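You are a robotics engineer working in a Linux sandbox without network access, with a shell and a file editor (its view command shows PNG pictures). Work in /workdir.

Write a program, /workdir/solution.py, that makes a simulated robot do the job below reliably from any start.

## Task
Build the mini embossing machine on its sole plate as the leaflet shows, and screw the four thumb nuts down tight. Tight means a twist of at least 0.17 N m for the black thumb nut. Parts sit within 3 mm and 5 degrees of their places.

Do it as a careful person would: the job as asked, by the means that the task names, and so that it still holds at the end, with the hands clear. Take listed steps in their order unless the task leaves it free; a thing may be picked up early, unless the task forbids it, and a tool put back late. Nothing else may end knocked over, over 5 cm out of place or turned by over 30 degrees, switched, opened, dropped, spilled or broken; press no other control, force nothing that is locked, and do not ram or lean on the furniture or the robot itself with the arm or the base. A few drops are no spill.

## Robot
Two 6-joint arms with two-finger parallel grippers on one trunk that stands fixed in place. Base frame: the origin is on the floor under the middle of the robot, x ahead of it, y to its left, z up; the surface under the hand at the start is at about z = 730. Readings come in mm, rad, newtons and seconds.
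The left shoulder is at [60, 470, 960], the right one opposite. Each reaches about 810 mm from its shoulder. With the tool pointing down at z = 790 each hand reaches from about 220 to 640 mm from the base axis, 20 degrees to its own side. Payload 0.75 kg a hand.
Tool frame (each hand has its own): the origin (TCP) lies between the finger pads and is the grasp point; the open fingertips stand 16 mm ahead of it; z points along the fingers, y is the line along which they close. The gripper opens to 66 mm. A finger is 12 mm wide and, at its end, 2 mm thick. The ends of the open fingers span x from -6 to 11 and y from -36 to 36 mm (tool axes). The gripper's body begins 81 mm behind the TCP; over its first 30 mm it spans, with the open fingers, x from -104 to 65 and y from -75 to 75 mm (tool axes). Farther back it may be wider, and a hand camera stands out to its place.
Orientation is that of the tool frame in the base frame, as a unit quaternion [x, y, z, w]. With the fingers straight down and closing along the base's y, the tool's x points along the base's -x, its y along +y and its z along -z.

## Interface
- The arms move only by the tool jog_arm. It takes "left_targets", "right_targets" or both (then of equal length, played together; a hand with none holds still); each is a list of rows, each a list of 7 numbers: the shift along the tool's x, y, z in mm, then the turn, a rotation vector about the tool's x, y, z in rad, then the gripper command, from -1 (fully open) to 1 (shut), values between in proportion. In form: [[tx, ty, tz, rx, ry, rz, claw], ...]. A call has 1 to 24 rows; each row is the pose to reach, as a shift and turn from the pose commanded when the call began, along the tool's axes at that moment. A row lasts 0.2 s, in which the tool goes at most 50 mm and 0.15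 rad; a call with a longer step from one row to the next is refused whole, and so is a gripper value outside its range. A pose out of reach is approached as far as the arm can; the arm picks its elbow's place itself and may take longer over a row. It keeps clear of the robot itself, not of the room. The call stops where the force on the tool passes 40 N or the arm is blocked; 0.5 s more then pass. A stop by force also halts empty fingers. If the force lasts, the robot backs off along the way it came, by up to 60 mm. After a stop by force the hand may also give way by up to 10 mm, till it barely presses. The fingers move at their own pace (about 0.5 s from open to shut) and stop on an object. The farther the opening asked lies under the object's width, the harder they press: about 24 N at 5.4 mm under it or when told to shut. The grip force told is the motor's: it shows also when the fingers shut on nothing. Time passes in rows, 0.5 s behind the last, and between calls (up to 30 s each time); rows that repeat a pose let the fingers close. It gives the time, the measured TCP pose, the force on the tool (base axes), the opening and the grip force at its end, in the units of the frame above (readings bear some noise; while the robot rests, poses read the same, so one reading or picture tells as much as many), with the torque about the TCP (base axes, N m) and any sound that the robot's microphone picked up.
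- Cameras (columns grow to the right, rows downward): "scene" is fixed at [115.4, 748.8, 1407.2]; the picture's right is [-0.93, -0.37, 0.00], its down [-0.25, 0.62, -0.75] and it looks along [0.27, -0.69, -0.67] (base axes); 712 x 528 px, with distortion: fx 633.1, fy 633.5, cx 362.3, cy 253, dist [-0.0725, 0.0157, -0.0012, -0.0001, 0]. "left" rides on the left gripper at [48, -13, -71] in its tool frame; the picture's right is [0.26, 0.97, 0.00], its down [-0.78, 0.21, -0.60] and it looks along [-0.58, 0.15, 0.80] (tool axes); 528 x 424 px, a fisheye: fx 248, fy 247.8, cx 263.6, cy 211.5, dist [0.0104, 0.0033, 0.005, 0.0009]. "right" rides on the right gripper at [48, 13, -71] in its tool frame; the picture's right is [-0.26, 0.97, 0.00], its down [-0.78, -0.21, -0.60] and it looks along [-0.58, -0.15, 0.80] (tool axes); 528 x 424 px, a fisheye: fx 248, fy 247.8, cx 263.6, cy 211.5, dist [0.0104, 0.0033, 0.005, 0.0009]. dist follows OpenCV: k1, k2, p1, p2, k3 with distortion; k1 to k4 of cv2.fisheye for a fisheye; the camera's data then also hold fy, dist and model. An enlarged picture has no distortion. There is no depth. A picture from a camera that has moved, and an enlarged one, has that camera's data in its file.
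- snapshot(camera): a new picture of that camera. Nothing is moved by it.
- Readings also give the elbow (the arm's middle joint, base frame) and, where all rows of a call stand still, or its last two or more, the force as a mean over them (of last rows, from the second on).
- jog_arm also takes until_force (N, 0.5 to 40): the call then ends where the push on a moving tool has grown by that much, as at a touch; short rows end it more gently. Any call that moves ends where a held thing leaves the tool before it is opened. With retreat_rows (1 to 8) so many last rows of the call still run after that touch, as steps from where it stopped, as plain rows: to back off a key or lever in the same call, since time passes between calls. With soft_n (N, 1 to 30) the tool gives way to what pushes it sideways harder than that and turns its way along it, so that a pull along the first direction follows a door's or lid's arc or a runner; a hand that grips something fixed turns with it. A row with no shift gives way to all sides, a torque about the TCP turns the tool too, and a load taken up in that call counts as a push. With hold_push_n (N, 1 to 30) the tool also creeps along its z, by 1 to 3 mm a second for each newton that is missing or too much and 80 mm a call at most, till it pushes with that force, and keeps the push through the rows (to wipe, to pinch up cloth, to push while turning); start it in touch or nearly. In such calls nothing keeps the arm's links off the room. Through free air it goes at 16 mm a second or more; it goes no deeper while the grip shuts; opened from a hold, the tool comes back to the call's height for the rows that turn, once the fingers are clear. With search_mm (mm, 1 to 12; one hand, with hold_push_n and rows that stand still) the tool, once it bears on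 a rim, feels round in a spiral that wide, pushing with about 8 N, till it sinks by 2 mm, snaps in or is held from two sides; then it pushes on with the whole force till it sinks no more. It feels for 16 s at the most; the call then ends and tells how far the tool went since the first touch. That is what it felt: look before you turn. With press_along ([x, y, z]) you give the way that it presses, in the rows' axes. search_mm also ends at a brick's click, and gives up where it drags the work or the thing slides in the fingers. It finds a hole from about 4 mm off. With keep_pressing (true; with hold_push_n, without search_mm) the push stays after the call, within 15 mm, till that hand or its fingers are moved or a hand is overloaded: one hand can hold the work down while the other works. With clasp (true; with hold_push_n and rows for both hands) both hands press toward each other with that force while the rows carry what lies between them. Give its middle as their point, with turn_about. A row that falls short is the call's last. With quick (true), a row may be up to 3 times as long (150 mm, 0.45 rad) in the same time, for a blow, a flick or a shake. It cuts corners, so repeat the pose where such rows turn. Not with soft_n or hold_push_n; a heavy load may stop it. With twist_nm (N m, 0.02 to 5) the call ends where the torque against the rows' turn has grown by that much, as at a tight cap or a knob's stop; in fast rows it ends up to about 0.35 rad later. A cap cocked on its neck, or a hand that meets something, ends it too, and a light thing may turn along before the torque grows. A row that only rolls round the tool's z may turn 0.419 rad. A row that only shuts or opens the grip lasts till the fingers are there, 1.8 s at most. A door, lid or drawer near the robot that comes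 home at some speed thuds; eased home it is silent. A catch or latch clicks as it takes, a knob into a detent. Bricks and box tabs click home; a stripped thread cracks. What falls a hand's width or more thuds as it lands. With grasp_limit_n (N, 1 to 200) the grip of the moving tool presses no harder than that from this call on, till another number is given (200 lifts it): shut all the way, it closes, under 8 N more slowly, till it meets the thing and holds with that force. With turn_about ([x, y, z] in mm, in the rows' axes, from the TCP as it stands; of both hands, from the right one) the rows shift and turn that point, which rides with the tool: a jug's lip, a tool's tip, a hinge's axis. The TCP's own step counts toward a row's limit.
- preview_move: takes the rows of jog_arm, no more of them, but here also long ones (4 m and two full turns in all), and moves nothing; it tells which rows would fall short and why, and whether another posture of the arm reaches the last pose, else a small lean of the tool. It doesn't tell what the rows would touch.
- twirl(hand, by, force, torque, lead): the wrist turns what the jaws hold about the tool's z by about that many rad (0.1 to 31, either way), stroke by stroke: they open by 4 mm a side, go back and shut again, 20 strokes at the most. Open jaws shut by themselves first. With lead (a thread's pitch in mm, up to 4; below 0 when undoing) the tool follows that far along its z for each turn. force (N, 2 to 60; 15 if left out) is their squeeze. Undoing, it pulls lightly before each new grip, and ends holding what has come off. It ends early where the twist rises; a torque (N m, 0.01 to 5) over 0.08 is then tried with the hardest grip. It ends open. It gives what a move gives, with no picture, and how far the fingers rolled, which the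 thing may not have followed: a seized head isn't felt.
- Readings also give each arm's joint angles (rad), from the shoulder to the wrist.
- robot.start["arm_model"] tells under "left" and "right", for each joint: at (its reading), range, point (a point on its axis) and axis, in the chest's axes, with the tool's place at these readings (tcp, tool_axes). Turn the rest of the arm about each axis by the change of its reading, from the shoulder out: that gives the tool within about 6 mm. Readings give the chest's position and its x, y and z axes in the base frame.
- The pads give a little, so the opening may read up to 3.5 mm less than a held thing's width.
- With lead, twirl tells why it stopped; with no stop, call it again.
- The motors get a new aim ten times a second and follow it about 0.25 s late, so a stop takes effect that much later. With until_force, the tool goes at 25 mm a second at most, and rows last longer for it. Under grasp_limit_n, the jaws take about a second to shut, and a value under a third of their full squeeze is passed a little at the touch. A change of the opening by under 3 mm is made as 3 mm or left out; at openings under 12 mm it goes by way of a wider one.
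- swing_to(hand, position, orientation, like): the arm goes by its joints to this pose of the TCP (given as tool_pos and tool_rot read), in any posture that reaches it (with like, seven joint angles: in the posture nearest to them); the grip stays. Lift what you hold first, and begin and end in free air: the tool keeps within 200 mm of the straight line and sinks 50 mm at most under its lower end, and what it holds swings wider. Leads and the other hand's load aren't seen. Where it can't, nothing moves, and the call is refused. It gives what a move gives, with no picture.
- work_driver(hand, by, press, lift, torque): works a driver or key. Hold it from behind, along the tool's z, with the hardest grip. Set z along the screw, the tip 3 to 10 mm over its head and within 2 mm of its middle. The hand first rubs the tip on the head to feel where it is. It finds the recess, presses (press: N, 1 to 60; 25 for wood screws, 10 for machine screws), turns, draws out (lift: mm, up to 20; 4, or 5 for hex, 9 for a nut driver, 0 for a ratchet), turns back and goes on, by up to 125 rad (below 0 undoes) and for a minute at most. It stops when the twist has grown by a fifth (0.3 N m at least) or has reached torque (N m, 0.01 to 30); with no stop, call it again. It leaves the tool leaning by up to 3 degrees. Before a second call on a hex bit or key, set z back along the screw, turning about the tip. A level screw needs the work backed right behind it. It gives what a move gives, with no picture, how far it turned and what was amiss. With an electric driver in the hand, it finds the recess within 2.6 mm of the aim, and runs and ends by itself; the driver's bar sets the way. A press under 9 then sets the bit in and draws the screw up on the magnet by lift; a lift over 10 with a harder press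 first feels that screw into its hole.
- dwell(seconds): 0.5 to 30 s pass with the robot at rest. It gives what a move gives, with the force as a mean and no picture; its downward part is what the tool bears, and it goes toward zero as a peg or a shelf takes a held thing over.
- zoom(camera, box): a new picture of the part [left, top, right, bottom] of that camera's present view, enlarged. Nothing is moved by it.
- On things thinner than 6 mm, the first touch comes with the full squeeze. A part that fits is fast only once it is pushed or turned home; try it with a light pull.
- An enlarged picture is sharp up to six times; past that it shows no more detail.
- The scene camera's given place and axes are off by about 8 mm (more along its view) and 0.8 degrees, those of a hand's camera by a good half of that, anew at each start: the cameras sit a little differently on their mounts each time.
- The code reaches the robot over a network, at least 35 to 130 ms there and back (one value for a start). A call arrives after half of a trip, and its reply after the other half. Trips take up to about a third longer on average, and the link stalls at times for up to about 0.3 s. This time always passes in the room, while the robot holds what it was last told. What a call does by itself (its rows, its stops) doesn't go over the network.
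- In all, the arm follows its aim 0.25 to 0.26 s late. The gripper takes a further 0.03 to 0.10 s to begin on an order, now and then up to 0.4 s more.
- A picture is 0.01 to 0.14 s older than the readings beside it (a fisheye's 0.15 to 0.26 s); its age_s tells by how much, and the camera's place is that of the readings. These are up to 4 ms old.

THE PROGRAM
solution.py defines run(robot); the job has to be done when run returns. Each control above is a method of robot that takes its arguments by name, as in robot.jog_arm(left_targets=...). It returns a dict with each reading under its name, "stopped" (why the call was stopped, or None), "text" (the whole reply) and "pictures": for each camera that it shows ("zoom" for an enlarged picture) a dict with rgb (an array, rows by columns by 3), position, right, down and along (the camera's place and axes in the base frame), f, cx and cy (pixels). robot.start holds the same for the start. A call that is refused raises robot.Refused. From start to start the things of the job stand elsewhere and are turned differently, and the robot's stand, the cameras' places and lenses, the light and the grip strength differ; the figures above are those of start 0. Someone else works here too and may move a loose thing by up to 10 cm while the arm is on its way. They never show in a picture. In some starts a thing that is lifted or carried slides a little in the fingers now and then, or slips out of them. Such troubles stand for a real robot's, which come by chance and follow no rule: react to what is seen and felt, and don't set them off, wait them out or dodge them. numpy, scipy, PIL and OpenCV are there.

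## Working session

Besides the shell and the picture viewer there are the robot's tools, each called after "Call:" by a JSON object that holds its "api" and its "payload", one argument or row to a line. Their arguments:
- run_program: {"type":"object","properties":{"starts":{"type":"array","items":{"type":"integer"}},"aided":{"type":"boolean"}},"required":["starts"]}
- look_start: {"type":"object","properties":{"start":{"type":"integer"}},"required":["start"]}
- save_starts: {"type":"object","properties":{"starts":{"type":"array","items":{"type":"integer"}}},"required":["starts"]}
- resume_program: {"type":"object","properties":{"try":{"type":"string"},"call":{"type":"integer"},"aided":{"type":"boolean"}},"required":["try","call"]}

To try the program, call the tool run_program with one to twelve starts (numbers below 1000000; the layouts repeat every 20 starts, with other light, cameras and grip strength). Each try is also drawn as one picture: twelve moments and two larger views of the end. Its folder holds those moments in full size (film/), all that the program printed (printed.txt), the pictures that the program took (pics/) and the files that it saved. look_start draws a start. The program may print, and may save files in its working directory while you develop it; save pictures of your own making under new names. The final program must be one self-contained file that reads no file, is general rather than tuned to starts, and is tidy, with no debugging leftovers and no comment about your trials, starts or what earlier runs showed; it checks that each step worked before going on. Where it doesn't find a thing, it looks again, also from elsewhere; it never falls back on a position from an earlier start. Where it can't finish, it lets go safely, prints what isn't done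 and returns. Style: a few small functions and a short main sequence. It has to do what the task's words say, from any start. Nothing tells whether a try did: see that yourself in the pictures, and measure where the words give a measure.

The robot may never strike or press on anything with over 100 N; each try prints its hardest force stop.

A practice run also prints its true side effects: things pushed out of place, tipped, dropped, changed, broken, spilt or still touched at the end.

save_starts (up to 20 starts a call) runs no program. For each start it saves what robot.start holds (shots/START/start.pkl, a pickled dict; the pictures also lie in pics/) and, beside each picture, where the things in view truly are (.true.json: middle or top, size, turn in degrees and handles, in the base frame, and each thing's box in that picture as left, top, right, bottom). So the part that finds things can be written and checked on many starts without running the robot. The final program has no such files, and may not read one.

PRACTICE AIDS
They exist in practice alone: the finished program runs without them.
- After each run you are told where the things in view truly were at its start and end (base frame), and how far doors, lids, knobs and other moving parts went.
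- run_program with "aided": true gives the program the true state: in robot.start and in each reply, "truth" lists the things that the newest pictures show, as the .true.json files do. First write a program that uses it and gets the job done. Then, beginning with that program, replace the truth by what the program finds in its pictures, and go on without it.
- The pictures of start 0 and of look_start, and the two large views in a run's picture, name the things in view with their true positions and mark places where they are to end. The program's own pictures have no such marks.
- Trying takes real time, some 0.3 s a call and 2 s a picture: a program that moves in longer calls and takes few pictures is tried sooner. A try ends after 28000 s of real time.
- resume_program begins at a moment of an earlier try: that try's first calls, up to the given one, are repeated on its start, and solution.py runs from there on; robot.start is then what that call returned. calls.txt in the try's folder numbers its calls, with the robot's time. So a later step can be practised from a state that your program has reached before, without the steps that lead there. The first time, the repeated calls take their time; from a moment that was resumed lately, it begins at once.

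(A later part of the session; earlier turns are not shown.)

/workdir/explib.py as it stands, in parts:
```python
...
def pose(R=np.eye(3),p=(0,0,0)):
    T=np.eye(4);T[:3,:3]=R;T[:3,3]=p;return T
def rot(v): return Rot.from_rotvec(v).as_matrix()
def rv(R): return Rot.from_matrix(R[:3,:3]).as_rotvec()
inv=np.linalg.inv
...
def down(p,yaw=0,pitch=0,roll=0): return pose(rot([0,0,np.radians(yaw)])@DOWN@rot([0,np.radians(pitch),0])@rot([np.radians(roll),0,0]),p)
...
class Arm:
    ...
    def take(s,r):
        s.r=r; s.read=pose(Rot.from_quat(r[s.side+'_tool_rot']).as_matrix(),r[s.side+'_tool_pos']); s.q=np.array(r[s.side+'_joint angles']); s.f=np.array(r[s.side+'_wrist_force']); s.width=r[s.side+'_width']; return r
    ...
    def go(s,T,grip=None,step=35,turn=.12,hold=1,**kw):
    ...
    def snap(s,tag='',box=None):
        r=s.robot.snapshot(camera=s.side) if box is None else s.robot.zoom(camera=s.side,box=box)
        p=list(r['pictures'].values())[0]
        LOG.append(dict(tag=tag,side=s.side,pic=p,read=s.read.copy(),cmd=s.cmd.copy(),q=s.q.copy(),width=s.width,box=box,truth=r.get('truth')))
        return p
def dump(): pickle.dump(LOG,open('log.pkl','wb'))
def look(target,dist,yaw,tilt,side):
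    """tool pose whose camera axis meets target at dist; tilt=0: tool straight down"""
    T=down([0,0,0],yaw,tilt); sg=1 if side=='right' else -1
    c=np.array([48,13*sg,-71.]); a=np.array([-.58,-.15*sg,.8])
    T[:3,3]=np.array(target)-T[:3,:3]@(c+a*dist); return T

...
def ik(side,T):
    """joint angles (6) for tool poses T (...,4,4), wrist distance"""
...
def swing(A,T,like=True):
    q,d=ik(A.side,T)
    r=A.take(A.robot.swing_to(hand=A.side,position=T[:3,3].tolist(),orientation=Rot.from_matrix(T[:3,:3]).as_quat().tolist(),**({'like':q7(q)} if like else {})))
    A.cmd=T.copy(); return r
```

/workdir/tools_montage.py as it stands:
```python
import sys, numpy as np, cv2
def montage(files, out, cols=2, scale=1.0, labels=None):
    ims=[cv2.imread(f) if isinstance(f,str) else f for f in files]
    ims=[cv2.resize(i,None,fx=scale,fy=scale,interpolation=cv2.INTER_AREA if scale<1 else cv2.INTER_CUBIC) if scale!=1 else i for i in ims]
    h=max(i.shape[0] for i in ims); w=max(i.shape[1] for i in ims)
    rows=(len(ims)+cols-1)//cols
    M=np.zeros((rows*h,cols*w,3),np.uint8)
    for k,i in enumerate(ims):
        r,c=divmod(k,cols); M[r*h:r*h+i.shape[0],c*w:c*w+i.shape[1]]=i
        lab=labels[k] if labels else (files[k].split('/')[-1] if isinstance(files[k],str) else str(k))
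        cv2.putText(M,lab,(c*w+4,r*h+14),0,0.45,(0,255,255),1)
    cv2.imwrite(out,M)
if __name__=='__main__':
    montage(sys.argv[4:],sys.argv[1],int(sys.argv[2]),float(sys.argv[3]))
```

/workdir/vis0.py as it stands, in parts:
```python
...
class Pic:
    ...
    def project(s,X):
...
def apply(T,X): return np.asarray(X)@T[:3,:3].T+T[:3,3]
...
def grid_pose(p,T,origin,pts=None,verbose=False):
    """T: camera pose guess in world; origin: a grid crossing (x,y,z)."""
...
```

View /workdir/tmp/m.png

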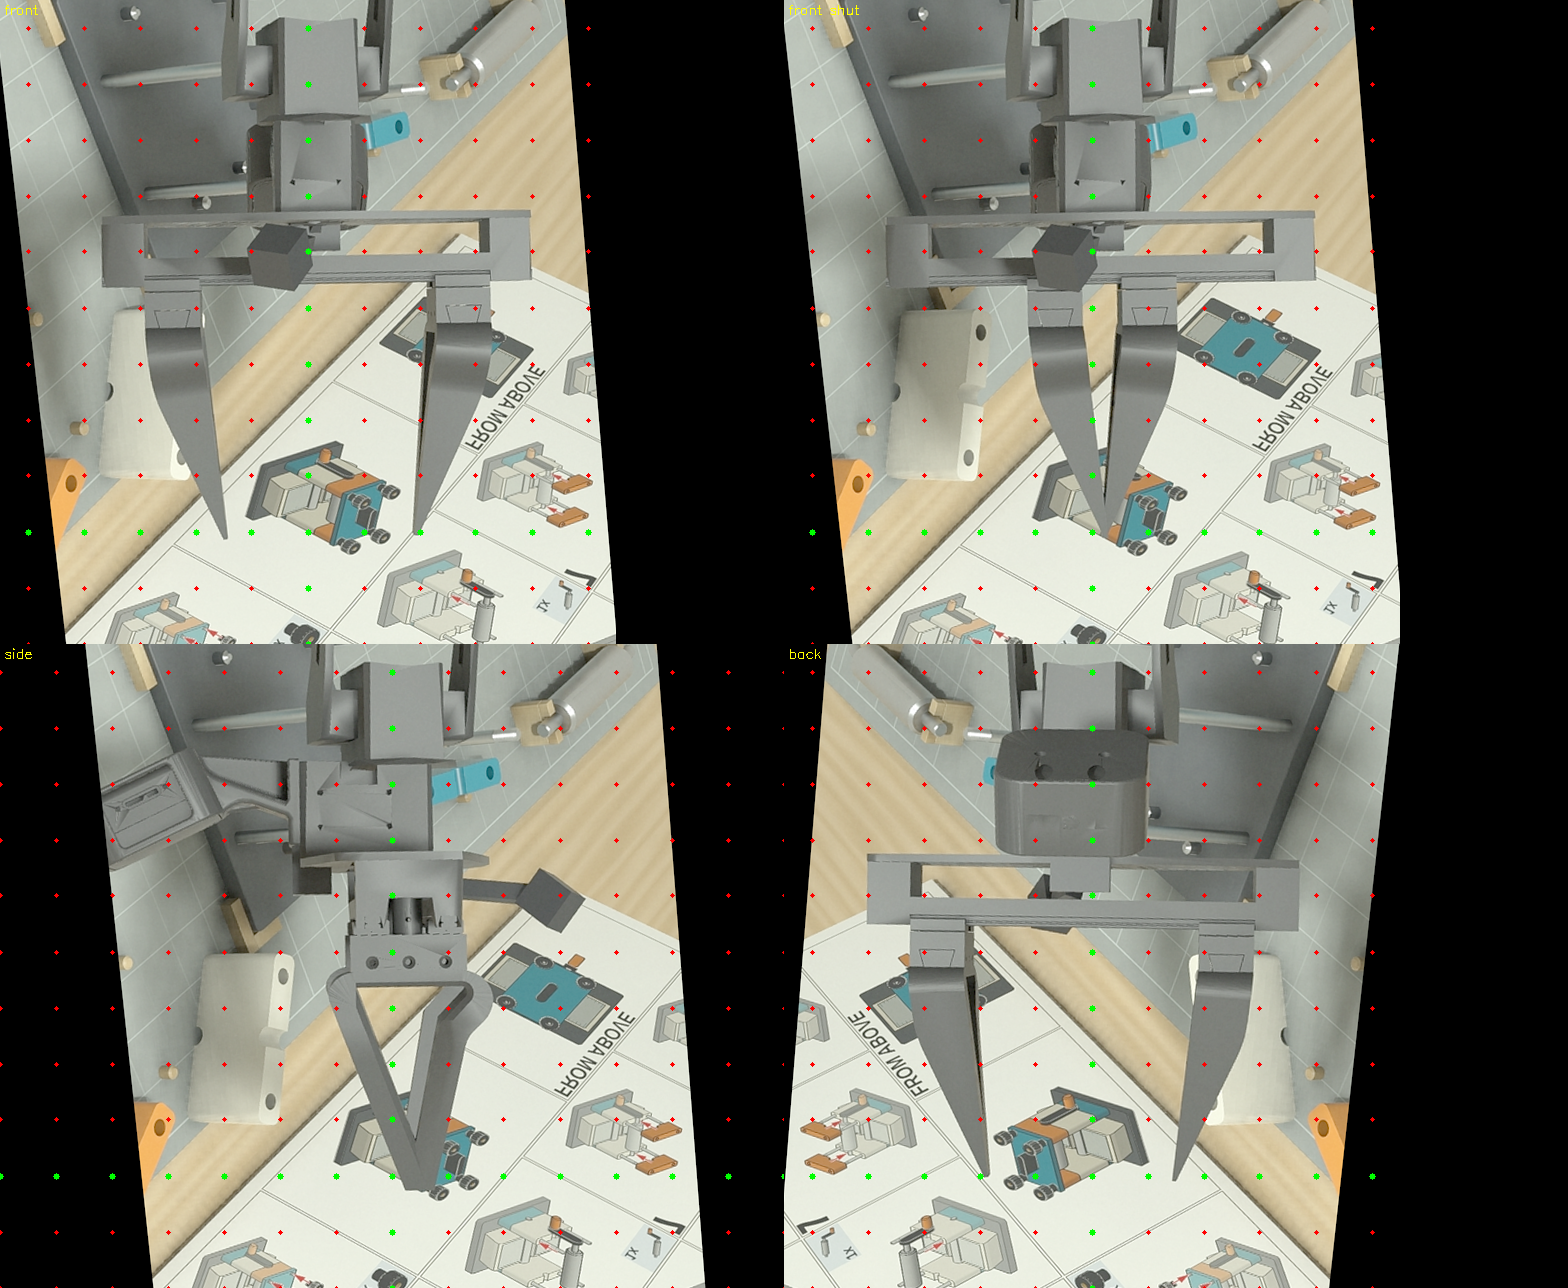

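```bash
cd /workdir
cat > solution.py <<'EOF'
import sys; sys.path.insert(0,'/workdir')
from explib import *
from vis0 import Pic,apply,grid_pose
def run(robot):
    L,R=Arm(robot,'left'),Arm(robot,'right')
    org=np.array([440,5,747.])
    swing(R,down([300,-350,1000]))
    def true(A,tag):
        p=Pic(A.snap(tag)); T,i=grid_pose(p,p.T,org); return np.r_[T[:3,3]-p.T[:3,3],np.degrees(rv(T@inv(p.T)))],i['n']
    def e(A,T): return np.r_[A.read[:3,3]-T[:3,3],np.degrees(T[:3,:3]@rv(inv(T)@A.read))]
    T0=down([465,50,905],180,-25)
    print(ik('left',T0),T0)
    swing(L,T0@pose(p=[0,0,-60])); L.go(T0,hold=2)
    print('arr',e(L,T0),*true(L,'a'))
    for k in range(3):
        L.take(robot.dwell(seconds=1.5)); print('dwell',e(L,T0),L.f)
    rng=np.random.default_rng(0)
    def dither(D,amp,n,hold=2):
        rows=[]
        for k in range(n):
            a=amp*(1-k/n)*(-1)**k
            v=a*np.array([1,1,1,.006,.006,.006]) ; rows.append([*(D[:3,3]+v[:3]),*(rv(D)+v[3:]),L.grip])
        L.rows(rows+[[*D[:3,3],*rv(D),L.grip]]*hold)
    for trial in range(3):
        T=pose(rot(rng.normal(0,.015,3)),[0,0,0])@T0; T[:3,3]=T0[:3,3]+rng.normal(0,3,3)
        for k in range(5):
            D=inv(L.read)@T; L.rows([[*D[:3,3],*rv(D),-1]]*3); print('plain',k,e(L,T),L.f,*(true(L,'p') if k in(0,4) else ()))
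    for amp,n in ((3,8),(3,8),(6,10),(6,10)):
        T=pose(rot(rng.normal(0,.015,3)),[0,0,0])@T0; T[:3,3]=T0[:3,3]+rng.normal(0,3,3)
        for k in range(3):
            dither(inv(L.read)@T,amp,n); print('dither',amp,k,e(L,T),L.f,*(true(L,'p') if k in(0,2) else ()))
    L.go(L.cmd@pose(p=[0,0,-60]))
    def view(A,tag,c,dist,yaw,tilt,box):
        T=look(c,dist,yaw,tilt,A.side); q,d=ik(A.side,T)
        if d>598 or T[2,3]<835: print('skip',tag,d,T[2,3]); return
        swing(A,T); A.go(T,hold=3)
        print(tag,*true(A,tag),q)
        A.snap(tag,[264-box,205-box,264+box,205+box])
    view(L,'bed',[486,262,762],230,36,-20,50)
    view(L,'bed',[486,262,762],230,-54,-20,50)
    view(L,'bed',[328,362,762],230,-29,-20,50)
    view(L,'bed',[328,362,762],200,-29,25,55)
    view(L,'cream',[368,226,768],230,-85,-20,50)
    view(L,'cream',[368,226,768],200,-85,25,55)
    view(L,'orange',[529,356,759],230,-73,-20,50)
    view(L,'teal',[298,76,757],230,-10,-15,50)
    view(L,'teal',[298,76,757],200,-10,15,55)
    dump()
EOF
```

```text
(no output)
```

Call:
{"api": "run_program", "payload": {
  "starts": [17]
}}

```text
start 17: the program crashed; ended at 2 s after 2 calls; force stops 0; side effects: none; picture: runs/006_start17/film.png
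truly, at the start (base frame, mm): teal bearing block middle [298.0, 76.0, 757.0], turned -10.0 degrees; teal bearing block middle [504.0, -101.0, 757.0], turned -39.0 degrees; cream bearing block middle [556.0, 114.0, 768.0], turned 14.0 degrees; cream bearing block middle [368.0, 226.0, 768.0], turned 95.0 degrees; orange bearing block middle [529.0, 356.0, 759.0], turned 107.0 degrees; orange bearing block middle [563.0, 188.0, 760.0], turned -102.0 degrees; plain steel roller middle [556.0, -245.0, 769.0], turned -90.0 degrees; roller with crank middle [485.0, -261.0, 780.0], turned -90.0 degrees; cream feed bed middle [486.0, 262.0, 762.0], turned 126.0 degrees; cream feed bed middle [328.0, 362.0, 762.0], turned -119.0 degrees; teal machine hood middle [365.0, -170.0, 768.0], turned -90.0 degrees; black thumb nut middle [384.0, -387.0, 740.0], turned 35.0 degrees; black thumb nut middle [376.0, -267.0, 757.0], turned 150.0 degrees; black thumb nut middle [493.0, -477.0, 740.0], turned 22.0 degrees; black thumb nut middle [295.0, -412.0, 740.0], turned 41.0 degrees; sole plate middle [465.0, 5.0, 802.0], turned -90.0 degrees
truly, at the end (base frame, mm): teal bearing block middle [298.0, 76.0, 757.0], turned -10.0 degrees; teal bearing block middle [504.0, -101.0, 757.0], turned -39.0 degrees; cream bearing block middle [556.0, 114.0, 768.0], turned 14.0 degrees; cream bearing block middle [368.0, 226.0, 768.0], turned 95.0 degrees; orange bearing block middle [529.0, 356.0, 759.0], turned 107.0 degrees; orange bearing block middle [563.0, 188.0, 760.0], turned -102.0 degrees; plain steel roller middle [556.0, -245.0, 769.0], turned -90.0 degrees; roller with crank middle [485.0, -261.0, 780.0], turned -90.0 degrees; cream feed bed middle [486.0, 262.0, 762.0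], turned 126.0 degrees; cream feed bed middle [328.0, 362.0, 762.0], turned -119.0 degrees; teal machine hood middle [365.0, -170.0, 768.0], turned -90.0 degrees; black thumb nut middle [384.0, -387.0, 740.0], turned 35.0 degrees; black thumb nut middle [376.0, -267.0, 757.0], turned 150.0 degrees; black thumb nut middle [493.0, -477.0, 740.0], turned 22.0 degrees; black thumb nut middle [295.0, -412.0, 740.0], turned 41.0 degrees; sole plate middle [465.0, 5.0, 802.0], turned -90.0 degrees
(array([ 0.71,  1.18,  0.2 ,  0.32,  2.08, -2.32]), np.float64(657.2483450623417)) [[  0.91  -0.    -0.42 465.  ]
 [ -0.    -1.     0.    50.  ]
 [ -0.42   0.    -0.91 905.  ]
 [  0.     0.     0.     1.  ]]
Traceback (most recent call last):
  File "solution.py", line 13, in run
    swing(L,T0@pose(p=[0,0,-60])); L.go(T0,hold=2)
    ~~~~~^^^^^^^^^^^^^^^^^^^^^^^^
  File "/workdir/explib.py", line 63, in swing
    r=A.take(A.robot.swing_to(hand=A.side,position=T[:3,3].tolist(),orientation=Rot.from_matrix(T[:3,:3]).as_quat().tolist(),**({'like':q7(q)} if like else {})))
             ~~~~~~~~~~~~~~~~^^^^^^^^^^^^^^^^^^^^^^^^^^^^^^^^^^^^^^^^^^^^^^^^^^^^^^^^^^^^^^^^^^^^^^^^^^^^^^^^^^^^^^^^^^^^^^^^^^^^^^^^^^^^^^^^^^^^^^^^^^^^^^^^^^^
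Refused: it found no way there; nothing moved
```

```bash
cd /workdir; d=$(ls -d runs/* | tail -1); head -40 $d/printed.txt | cut -c1-170;  python3 tools_montage.py tmp/m.png 4 0.9 $(ls $d/pics/*left.png | sed -n 2p) $(ls $d/pics/*zoom.png)
```

```text
(array([ 0.71,  1.18,  0.2 ,  0.32,  2.08, -2.32]), np.float64(657.2483450623417)) [[  0.91  -0.    -0.42 465.  ]
 [ -0.    -1.     0.    50.  ]
 [ -0.42   0.    -0.91 905.  ]
 [  0.     0.     0.     1.  ]]
Traceback (most recent call last):
  File "solution.py", line 13, in run
    swing(L,T0@pose(p=[0,0,-60])); L.go(T0,hold=2)
    ~~~~~^^^^^^^^^^^^^^^^^^^^^^^^
  File "/workdir/explib.py", line 63, in swing
    r=A.take(A.robot.swing_to(hand=A.side,position=T[:3,3].tolist(),orientation=Rot.from_matrix(T[:3,:3]).as_quat().tolist(),**({'like':q7(q)} if like else {})))
             ~~~~~~~~~~~~~~~~^^^^^^^^^^^^^^^^^^^^^^^^^^^^^^^^^^^^^^^^^^^^^^^^^^^^^^^^^^^^^^^^^^^^^^^^^^^^^^^^^^^^^^^^^^^^^^^^^^^^^^^^^^^^^^^^^^^^^^^^^^^^^^^^^^^
Refused: it found no way there; nothing movedls: cannot access 'runs/006_start17/pics/*zoom.png': No such file or directory
Traceback (most recent call last):
  File "/workdir/tools_montage.py", line 14, in <module>
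    montage(sys.argv[4:],sys.argv[1],int(sys.argv[2]),float(sys.argv[3]))
    ~~~~~~~^^^^^^^^^^^^^^^^^^^^^^^^^^^^^^^^^^^^^^^^^^^^^^^^^^^^^^^^^^^^^^
  File "/workdir/tools_montage.py", line 5, in montage
    h=max(i.shape[0] for i in ims); w=max(i.shape[1] for i in ims)
ValueError: max() iterable argument is empty
```

View /workdir/tmp/m.png

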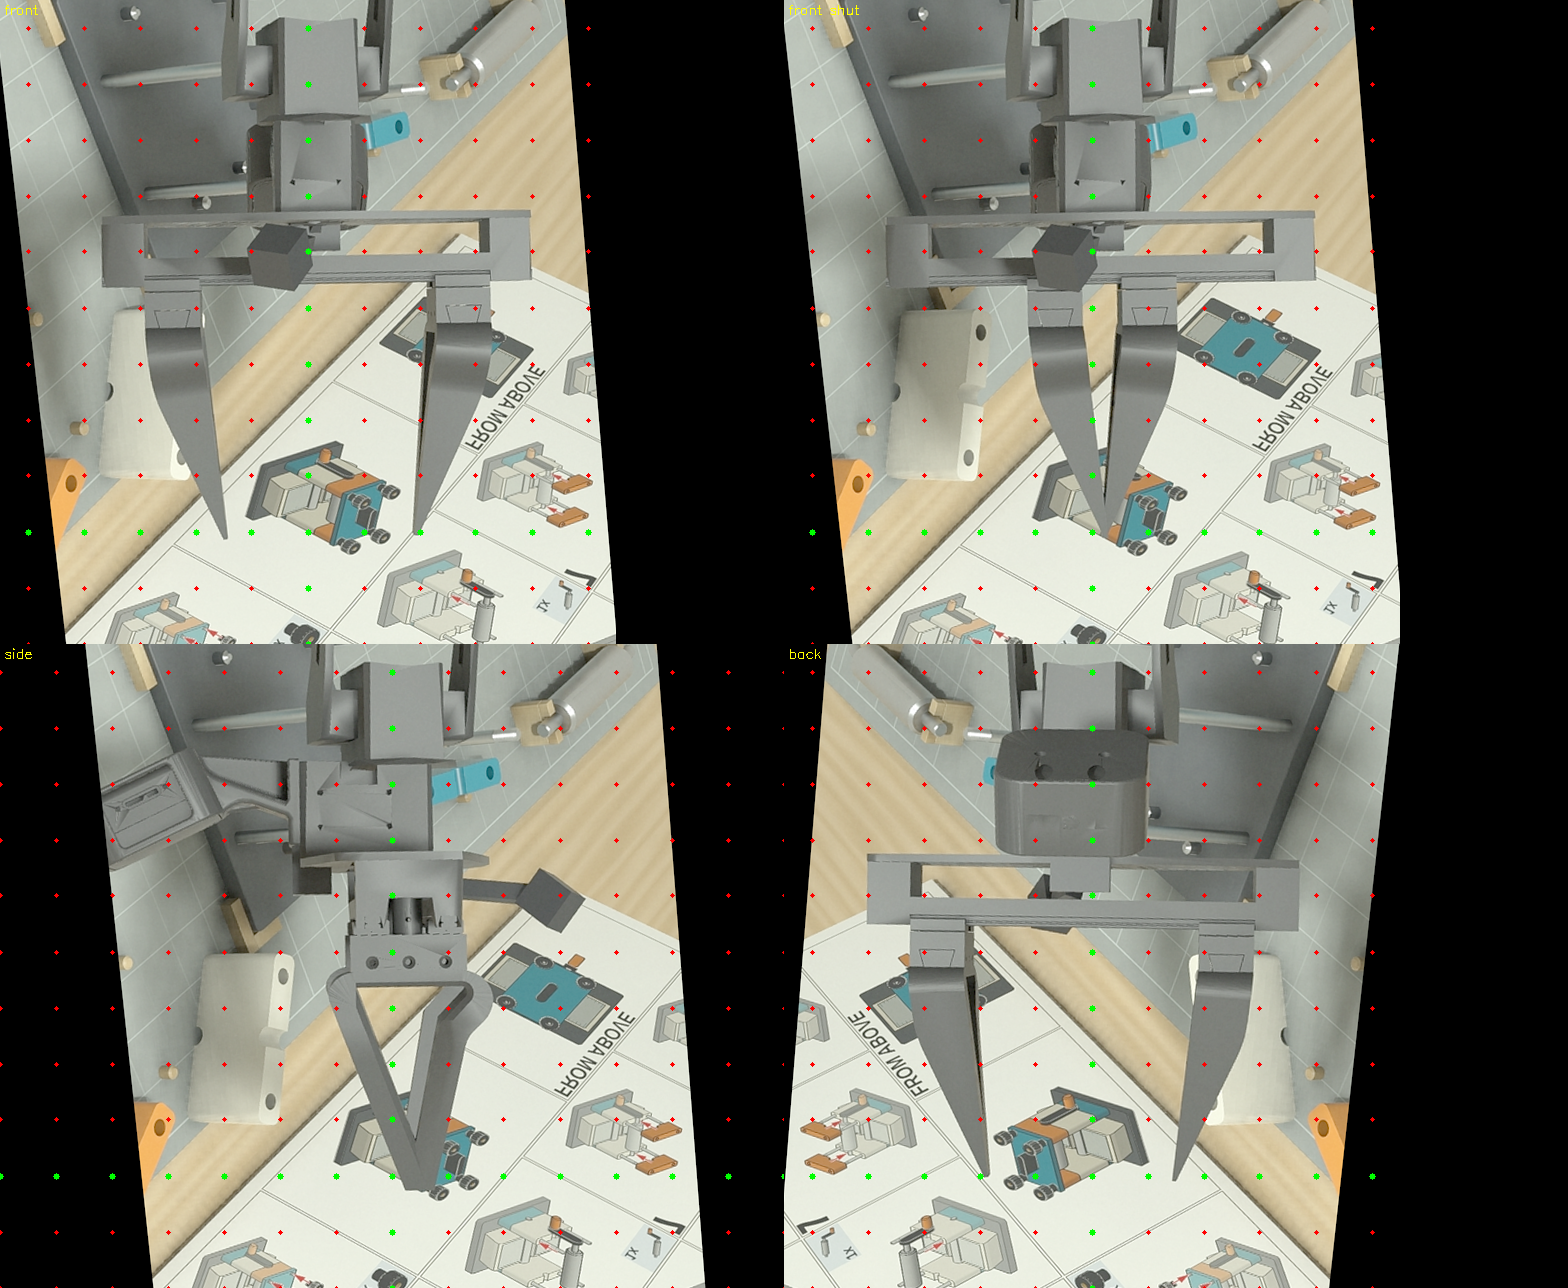

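```bash
cd /workdir; sed -i 's/down(\[465,50,905\],180,-25)/down([465,50,905],180,25)/' solution.py
```

```text
(no output)
```

Call:
{"api": "run_program", "payload": {
  "starts": [17]
}}

```text
start 17: the program crashed; ended at 78 s after 58 calls; force stops 0; side effects: none; picture: runs/007_start17/film.png
truly, at the start (base frame, mm): teal bearing block middle [298.0, 76.0, 757.0], turned -10.0 degrees; teal bearing block middle [504.0, -101.0, 757.0], turned -39.0 degrees; cream bearing block middle [556.0, 114.0, 768.0], turned 14.0 degrees; cream bearing block middle [368.0, 226.0, 768.0], turned 95.0 degrees; orange bearing block middle [529.0, 356.0, 759.0], turned 107.0 degrees; orange bearing block middle [563.0, 188.0, 760.0], turned -102.0 degrees; plain steel roller middle [556.0, -245.0, 769.0], turned -90.0 degrees; roller with crank middle [485.0, -261.0, 780.0], turned -90.0 degrees; cream feed bed middle [486.0, 262.0, 762.0], turned 126.0 degrees; cream feed bed middle [328.0, 362.0, 762.0], turned -119.0 degrees; teal machine hood middle [365.0, -170.0, 768.0], turned -90.0 degrees; black thumb nut middle [384.0, -387.0, 740.0], turned 35.0 degrees; black thumb nut middle [376.0, -267.0, 757.0], turned 150.0 degrees; black thumb nut middle [493.0, -477.0, 740.0], turned 22.0 degrees; black thumb nut middle [295.0, -412.0, 740.0], turned 41.0 degrees; sole plate middle [465.0, 5.0, 802.0], turned -90.0 degrees
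truly, at the end (base frame, mm): teal bearing block middle [298.0, 76.0, 757.0], turned -10.0 degrees; teal bearing block middle [504.0, -101.0, 757.0], turned -39.0 degrees; cream bearing block middle [556.0, 114.0, 768.0], turned 14.0 degrees; cream bearing block middle [368.0, 226.0, 768.0], turned 95.0 degrees; orange bearing block middle [529.0, 356.0, 759.0], turned 107.0 degrees; orange bearing block middle [563.0, 188.0, 760.0], turned -102.0 degrees; plain steel roller middle [556.0, -245.0, 769.0], turned -90.0 degrees; roller with crank middle [485.0, -261.0, 780.0], turned -90.0 degrees; cream feed bed middle [486.0, 262.0, 762.0], turned 126.0 degrees; cream feed bed middle [328.0, 362.0, 762.0], turned -119.0 degrees; teal machine hood middle [365.0, -170.0, 768.0], turned -90.0 degrees; black thumb nut middle [384.0, -387.0, 740.0], turned 35.0 degrees; black thumb nut middle [376.0, -267.0, 757.0], turned 150.0 degrees; black thumb nut middle [493.0, -477.0, 740.0], turned 22.0 degrees; black thumb nut middle [295.0, -412.0, 740.0], turned 41.0 degrees; yellow t-shirt middle [635.0, 516.0, 758.0], its own corners (two of the hem, then the upper outer ends) [[698.0, 498.0, 732.0], [669.0, 585.0, 732.0], [639.0, 612.0, 731.0], [679.0, 434.0, 731.0]], the middle of its top edge [535.0, 537.0, 732.0], 21% lying open
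7.1 -3.1] [-10.46   7.76  13.87  -0.37  -3.89  -2.68] 2209
dither 3 0 [ 0.4  -1.2  18.55 -1.39 -0.96  0.01] [-2.5  4.4  0.5] [ -9.81 -16.54  14.19  -0.32  -4.03  -2.27] 2035
dither 3 1 [-0.6  -1.   -0.55 -0.06 -0.02 -0.18] [-4.4  6.7 -1. ]
dither 3 2 [ 0.    0.3  -3.85  0.37  0.45  0.03] [ 5.7 -7.   2.2] [-10.13   7.86  13.77  -0.29  -4.09  -2.41] 2222
dither 3 0 [ -0.83   2.17 -14.16   1.19   0.54   0.26] [ 6.9 -8.9 -2.3] [-10.38 -18.01  13.85  -0.42  -4.    -2.64] 2456
dither 3 1 [-0.43 -0.73  0.24  0.01  0.1  -0.24] [  7.4 -11.4  -2.8]
dither 3 2 [ 1.17  1.47  0.24 -0.04 -0.04 -0.02] [ 2.6 -3.1 -2.7] [-9.77  7.7  14.04 -0.38 -3.97 -2.55] 2158
dither 6 0 [-0.02 -2.34  4.43 -0.55 -0.36  0.18] [  9.5 -13.3   0.6] [-10.2  -17.12  14.13  -0.37  -3.95  -2.56] 2179
dither 6 1 [-0.32  0.86  2.33 -0.08 -0.    0.16] [ 3.2 -3.4 -0.8]
dither 6 2 [ 1.08 -0.14  0.43 -0.11 -0.   -0.2 ] [  7.3 -10.    1.6] [ 15.78 -17.59  13.89  -0.29  -3.76  -2.57] 1696
dither 6 0 [-0.38 -0.22  3.06 -0.2  -0.07  0.1 ] [-2.7  4.3 -1.8] [ 15.62 -17.1   13.82  -0.32  -3.86  -2.42] 1639
dither 6 1 [-0.88  0.08 -4.24  0.3   0.15 -0.03] [ 5.3 -9.1 -0.2]
dither 6 2 [ 0.52  0.08 -2.54  0.3   0.15 -0.03] [ 1.5 -1.4 -3.6] [-10.17 -17.25  13.9   -0.33  -4.02  -2.44] 2181
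bed [ 8.69  7.3   0.96 -0.22 -4.49 -3.94] 2429 [ 0.86  0.49  1.68 -0.42  0.98  1.73]
bed [-8.14  2.29  2.37  2.82 -3.75 -2.83] 1211 [ 0.23  0.15  2.25  0.47  0.52 -1.1 ]
Traceback (most recent call last):
  File "solution.py", line 41, in run
    view(L,'bed',[328,362,762],230,-29,-20,50)
    ~~~~^^^^^^^^^^^^^^^^^^^^^^^^^^^^^^^^^^^^^^
  File "solution.py", line 36, in view
    swing(A,T); A.go(T,hold=3)
    ~~~~~^^^^^
  File "/workdir/explib.py", line 63, in swing
    r=A.take(A.robot.swing_to(hand=A.side,position=T[:3,3].tolist(),orientation=Rot.from_matrix(T[:3,:3]).as_quat().tolist(),**({'like':q7(q)} if like else {})))
             ~~~~~~~~~~~~~~~~^^^^^^^^^^^^^^^^^^^^^^^^^^^^^^^^^^^^^^^^^^^^^^^^^^^^^^^^^^^^^^^^^^^^^^^^^^^^^^^^^^^^^^^^^^^^^^^^^^^^^^^^^^^^^^^^^^^^^^^^^^^^^^^^^^^
Refused: it found no way there; nothing moved
```

```bash
cd /workdir; d=$(ls -d runs/* | tail -1); head -36 $d/printed.txt | cut -c1-170;  python3 tools_montage.py tmp/m.png 4 0.9 $(ls $d/pics/*left.png | sed -n 2p) $(ls $d/pics/*zoom.png)
```

```text
(array([ 0.92,  0.68,  1.12, -0.39,  1.1 , -2.09]), np.float64(543.1823545396154)) [[  0.91  -0.     0.42 465.  ]
 [ -0.    -1.    -0.    50.  ]
 [  0.42   0.    -0.91 905.  ]
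 [  0.     0.     0.     1.  ]]
arr [-1.4   1.8  -5.5   0.61  0.63 -0.1 ] [-10.04   7.55  13.87  -0.39  -3.94  -2.59] 2321
dwell [-1.2   2.   -6.    0.61  0.63 -0.1 ] [-4.   3.4  2.8]
dwell [-1.    2.   -6.7   0.61  0.63 -0.1 ] [-3.6  4.2  2.4]
dwell [-0.8   2.1  -7.1   0.61  0.63 -0.1 ] [-3.4  4.   1.3]
plain 0 [ 0.69  1.91 -3.38  0.05  0.29  0.31] [-11.9  16.1  -1.9] [-10.44 -16.94  13.71  -0.44  -4.03  -2.57] 2239
plain 1 [-0.31  0.01 -0.68  0.1   0.16  0.08] [-8.9 14.5 -1.9]
plain 2 [-0.11 -0.49 -0.48  0.02  0.16 -0.05] [-0.6 -0.5  1.4]
plain 3 [-0.51 -0.59 -0.78  0.02  0.16 -0.05] [-0.1 -0.4  1.8]
plain 4 [-0.11 -0.89 -0.08  0.22 -0.43  0.11] [ 1.9 -1.2  1. ] [-10.23   7.76  14.05  -0.42  -3.97  -2.58] 2174
plain 0 [ 0.3  -0.53 -0.92 -0.14 -0.05 -0.12] [-0.4 -0.5 -0.7] [-9.92  7.5  14.04 -0.38 -3.96 -2.49] 2363
plain 1 [ 0.1  -0.43 -1.12 -0.   -0.19 -0.21] [ 4.6 -6.9  0.3]
plain 2 [-0.9   0.57 -2.52  0.13  0.06 -0.29] [ 6.2 -9.  -0.8]
plain 3 [-2.3   2.17 -2.62  0.51  0.64  0.15] [-8.  11.4 -5.1]
plain 4 [-0.2   1.07  0.48  0.37  0.06  0.23] [-4.5  5.1 -2. ] [ -9.82 -17.39  13.75  -0.35  -4.    -2.47] 2367
plain 0 [ 0.7  -2.67 -9.35  0.61  0.36 -0.06] [ 14.  -19.7  -1. ] [15.23  6.81 13.14 -0.3  -3.78 -2.71] 1784
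plain 1 [-0.2   0.33 -0.45  0.02  0.12 -0.07] [ 13.5 -18.6  -0.7]
plain 2 [-0.1   0.43 -0.15  0.02  0.12 -0.07] [  7.  -10.6  -2.4]
plain 3 [-0.    0.63  0.45  0.02  0.12 -0.07] [  7.9 -10.   -2.3]
plain 4 [ 1.2   0.13  1.25 -0.31 -0.46  0.33] [ 4.2 -7.1 -3.1] [-10.46   7.76  13.87  -0.37  -3.89  -2.68] 2209
dither 3 0 [ 0.4  -1.2  18.55 -1.39 -0.96  0.01] [-2.5  4.4  0.5] [ -9.81 -16.54  14.19  -0.32  -4.03  -2.27] 2035
dither 3 1 [-0.6  -1.   -0.55 -0.06 -0.02 -0.18] [-4.4  6.7 -1. ]
dither 3 2 [ 0.    0.3  -3.85  0.37  0.45  0.03] [ 5.7 -7.   2.2] [-10.13   7.86  13.77  -0.29  -4.09  -2.41] 2222
dither 3 0 [ -0.83   2.17 -14.16   1.19   0.54   0.26] [ 6.9 -8.9 -2.3] [-10.38 -18.01  13.85  -0.42  -4.    -2.64] 2456
dither 3 1 [-0.43 -0.73  0.24  0.01  0.1  -0.24] [  7.4 -11.4  -2.8]
dither 3 2 [ 1.17  1.47  0.24 -0.04 -0.04 -0.02] [ 2.6 -3.1 -2.7] [-9.77  7.7  14.04 -0.38 -3.97 -2.55] 2158
dither 6 0 [-0.02 -2.34  4.43 -0.55 -0.36  0.18] [  9.5 -13.3   0.6] [-10.2  -17.12  14.13  -0.37  -3.95  -2.56] 2179
dither 6 1 [-0.32  0.86  2.33 -0.08 -0.    0.16] [ 3.2 -3.4 -0.8]
dither 6 2 [ 1.08 -0.14  0.43 -0.11 -0.   -0.2 ] [  7.3 -10.    1.6] [ 15.78 -17.59  13.89  -0.29  -3.76  -2.57] 1696
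dither 6 0 [-0.38 -0.22  3.06 -0.2  -0.07  0.1 ] [-2.7  4.3 -1.8] [ 15.62 -17.1   13.82  -0.32  -3.86  -2.42] 1639
dither 6 1 [-0.88  0.08 -4.24  0.3   0.15 -0.03] [ 5.3 -9.1 -0.2]
dither 6 2 [ 0.52  0.08 -2.54  0.3   0.15 -0.03] [ 1.5 -1.4 -3.6] [-10.17 -17.25  13.9   -0.33  -4.02  -2.44] 2181
bed [ 8.69  7.3   0.96 -0.22 -4.49 -3.94] 2429 [ 0.86  0.49  1.68 -0.42  0.98  1.73]
```

View /workdir/tmp/m.png

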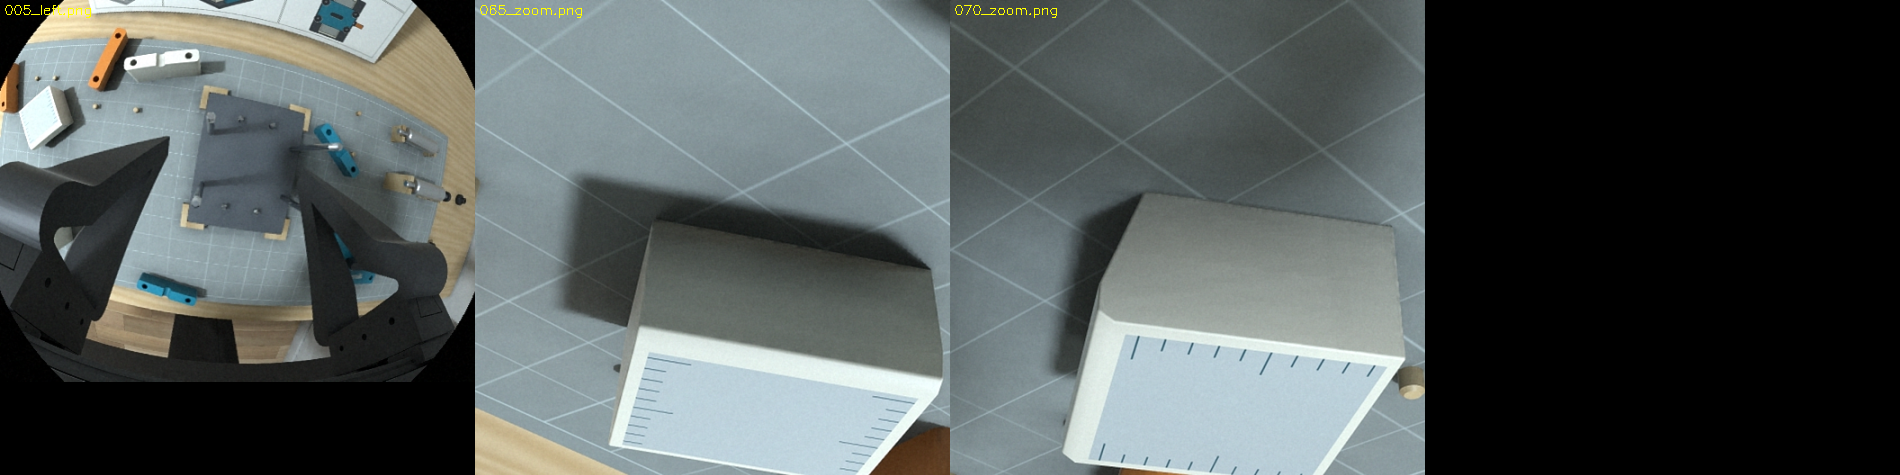

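```bash
cd /workdir
cat > core0.py <<'EOF'
import numpy as np, cv2
from scipy.spatial import ConvexHull
from scipy.spatial.transform import Rotation
from vis0 import Pic,apply,grid_pose
from explib import pose,rot,rv,inv
def unit(v): return v/np.linalg.norm(v,axis=-1,keepdims=True)
def ring(r,n=24): 
    a=(np.arange(n)+.5)*2*np.pi/n; return r*np.c_[np.cos(a),np.sin(a)]
def rounded(a,b,r):
    p=ring(max(r,1e-3),16 if r else 4); return p+np.sign(p)*[a/2-r,b/2-r]
def prism(outline,lo,hi,axis=2,at=(0,0,0)):
    return np.vstack([np.insert(np.asarray(outline,float),axis,h,axis=1) for h in (lo,hi)])+at
class Shape:
    def __init__(s,solids,marks=(),step=4):
        s.planes=[];rows=[];s.solids=solids
        for pts in solids:
            h=ConvexHull(pts); s.planes.append(np.unique(h.equations.round(3),axis=0))
            for f,nb in enumerate(h.neighbors):
                for k,g in enumerate(nb):
                    n,m=h.equations[[f,g],:3]
                    if g>f and n@m<.9995: rows+=s.pieces(*pts[np.delete(h.simplices[f],k)],n,m,step)
        for line,n in marks:
            for a,b in zip(line,line[1:]): rows+=s.pieces(a,b,np.array(n,float),np.array(n,float),step)
        s.X,s.t,s.n,s.m=np.array(rows).transpose(1,0,2)
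        c=(s.n*s.m).sum(1); s.sharp=(c<.8)|(c>.9999)
    @staticmethod
    def pieces(a,b,n,m,step):
        k=int(np.linalg.norm(b-a)/step)+1
        return [(a+(b-a)*(i+.5)/k,(b-a)/k,n,m) for i in range(k)]
    def hides(s,eye,X,grow=-.3):
        out=np.zeros(len(X),bool)
        for P in s.planes:
            a=P[:,:3]@eye+P[:,3]-grow; b=(X-eye)@P[:,:3].T; t=-a/np.where(np.abs(b)<1e-9,1e-9,b)
            out|=np.where(b<0,t,0).max(1)<np.where(b>=0,t,1).min(1).clip(max=1)
        return out
    def edges(s,eye):
        d=s.X-eye; f,g=(s.n*d).sum(1)<0,(s.m*d).sum(1)<0
        i=np.nonzero((f!=g)|(s.sharp&f))[0]
        return i[~s.hides(eye,s.X[i])]
def hole(r,at,n=(0,0,1)):
    p=np.c_[ring(r,16),np.zeros(16)]+at; return np.vstack([p,p[:1]]),n
def draw(p,items,k=1,im=None,col=(0,0,255)):
    if im is None: im=cv2.resize(p.rgb[:,:,::-1],None,fx=k,fy=k,interpolation=cv2.INTER_CUBIC)
    for sh,T in items:
        i=sh.edges(inv(T)[:3,3])
        a,b=[(p.project(apply(T,sh.X[i]+sg*sh.t[i]*.3))+.5)*k-.5 for sg in(-1,1)]
        for u,v in zip(a,b):
            if np.abs(u).max()<5000 and np.abs(v).max()<5000: cv2.line(im,tuple((u*16).astype(int)),tuple((v*16).astype(int)),col,1,cv2.LINE_AA,4)
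    return im
def measure(p,sh,T,R):
    i=sh.edges(inv(T)[:3,3]); X=apply(T,sh.X[i]); uv=p.project(X)
    t=p.project(apply(T,sh.X[i]+sh.t[i]/2))-uv; L=np.linalg.norm(t,axis=1); t=t/L[:,None]; n=t[:,::-1]*[1,-1]
    h,w=p.rgb.shape[:2]; ok=(uv>R+2).all(1)&(uv<[w-R-3,h-R-3]).all(1)&(X[:,2]>5)&(L>.4)
    i,uv,t,n,L=i[ok],uv[ok],t[ok],n[ok],L[ok]
    if not len(i): return i,uv,n,L
    s=np.arange(-R-2,R+3)
    g=(uv[:,None,None]+n[:,None,None]*s[None,:,None,None]+(t*np.minimum(L,6)[:,None])[:,None,None]*np.linspace(-.8,.8,5)[None,None,:,None]).astype(np.float32)
    if not hasattr(p,'img'): p.img=np.sqrt(p.rgb.astype(np.float32)+8)
    v=cv2.remap(p.img,g[...,0].reshape(len(i),-1),g[...,1].reshape(len(i),-1),cv2.INTER_LINEAR).reshape(len(i),len(s),5,3).mean(2)
    m=np.linalg.norm(v[:,2:]-v[:,:-2],axis=2)
    c=m[:,1:-1]; pk=(c>m[:,:-2])&(c>=m[:,2:])&(c>.35)
    off=s[2:-2]+.5*(m[:,:-2]-m[:,2:])/np.minimum(m[:,:-2]-2*c+m[:,2:],-1e-6)*pk
    sc=pk*np.sqrt(c)*np.exp(-.5*(off/(R*.6))**2); j=sc.argmax(1); a=np.arange(len(i)); ok=sc[a,j]>0
    return i[ok],(uv+n*off[a,j][:,None])[ok],n[ok],np.minimum(L,6)[ok]*np.minimum(c[a,j],1.5)[ok]
def fit_params(make,x0,sd,views,Rs=(12,8,6,4,3,3,2,2)):
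    """make(x)-> shape, [T per view]; joint fit of shape numbers and poses"""
    x=np.array(x0,float); sd=np.array(sd,float)
    for R in Rs:
        sh,Ts=make(x); obs=[measure(p,sh,T,R) for p,T in zip(views,Ts)]
        def res(x,base=sh):
            s2,Ts=make(x); out=[]
            for p,T,(i,uv,n,w) in zip(views,Ts,obs):
                X=base.X[i]+shift(base,s2,i); out.append(((p.project(apply(T,X))-uv)*n).sum(1))
            return np.concatenate(out)
        r=res(x); w0=np.concatenate([o[3] for o in obs])/6
        J=np.stack([(res(x+np.eye(len(x))[k]*sd[k]*1e-2)-r)/(sd[k]*1e-2) for k in range(len(x))],1)
        dx=np.zeros(len(x))
        for _ in range(8):
            e=r+J@dx; w=w0/(1+(e/(R/3))**2)**2
            H=J.T@(J*w[:,None])+np.diag(1/sd**2); dx-=np.linalg.solve(H,J.T@(w*e)+(x+dx-x0)/sd**2)
        x=x+dx
    return x,np.sqrt(np.diag(inv(H))),np.sqrt((w*e*e).sum()/w.sum()),w.sum()
def shift(a,b,i):
    from scipy.spatial import cKDTree
    j=cKDTree(b.X).query(a.X[i])[1]; d=b.X[j]-a.X[i]
    return d*(np.linalg.norm(d,axis=1)<.3)[:,None]
def twist(x): return pose(rot(x[3:6]),x[:3])
EOF
cat > t4.py <<'EOF'
import pickle
from core0 import *
from tools_montage import montage
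np.set_printoptions(precision=2,suppress=True,linewidth=200)
log=pickle.load(open('runs/004_start0/log.pkl','rb'))
org=np.array([390,5,747.]); views=[];C=[]
for i in (0,2,4,6):
    p=Pic(log[i]['pic']); T,info=grid_pose(p,p.T,org); z=Pic(log[i+1]['pic']); views.append(z); C.append(T@inv(p.T)@z.T)
def plate(v):
    th,rx,ry,rr,top,px,py,pr,ph,bx,by,bw,bl,bh=v
    S=[prism(rounded(146,112,4),0,th)]
    for a in(-1,1):
        for b in(-1,1):
            S.append(prism(ring(rr,16),th,top,at=(a*rx,b*ry,0))); S.append(prism(ring(pr,16),th,th+ph,at=(a*px,b*py,0)))
            S.append(prism([(a*x,b*y) for x in(bx,bx+bw) for y in (by+bw-bl,by+bw)],0,bh))
            S.append(prism([(a*x,b*y) for x in(bx+bw-bl,bx+bw) for y in (by,by+bw)],0,bh))
    return Shape(S)
v0=[8,28,46,3,110,49,18,3,6,73.5,56.5,7,28,8]
def make(x):
    return plate(x[:14]),[inv(c)@pose(p=[415,5,747])@twist(np.r_[x[14:16],0,0,0,x[16]])@twist(x[17+6*k:23+6*k]) for k,c in enumerate(C)]
x,sd,rms,n=fit_params(make,v0+[0,0,0]+[0]*24,[2]*14+[1,1,.01]+[.2,.2,.2,.002,.002,.002]*4,views,(8,6,4,3,3,2))
print(x[:17],sd[:17],rms,n)
sh,Ts=make(x)
montage([draw(p,[(sh,T)],1.6) for p,T in zip(views[1:3],Ts[1:3])],'tmp/m.png',2)
EOF
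time python3 t4.py
```

```text
[  9.68  28.12  46.18   3.01 109.73  48.16  18.03   2.97   6.43  73.6   56.58   7.01  27.17   6.99   0.67   0.12  -0.  ] [0.11 0.03 0.03 0.02 0.15 0.08 0.07 0.06 0.19 0.05 0.05 0.05 0.07 0.12 0.1  0.1  0.  ] 0.2569707346821275 1192.4730468017347
real	0m8.261s
user	0m9.135s
sys	0m0.124s
```

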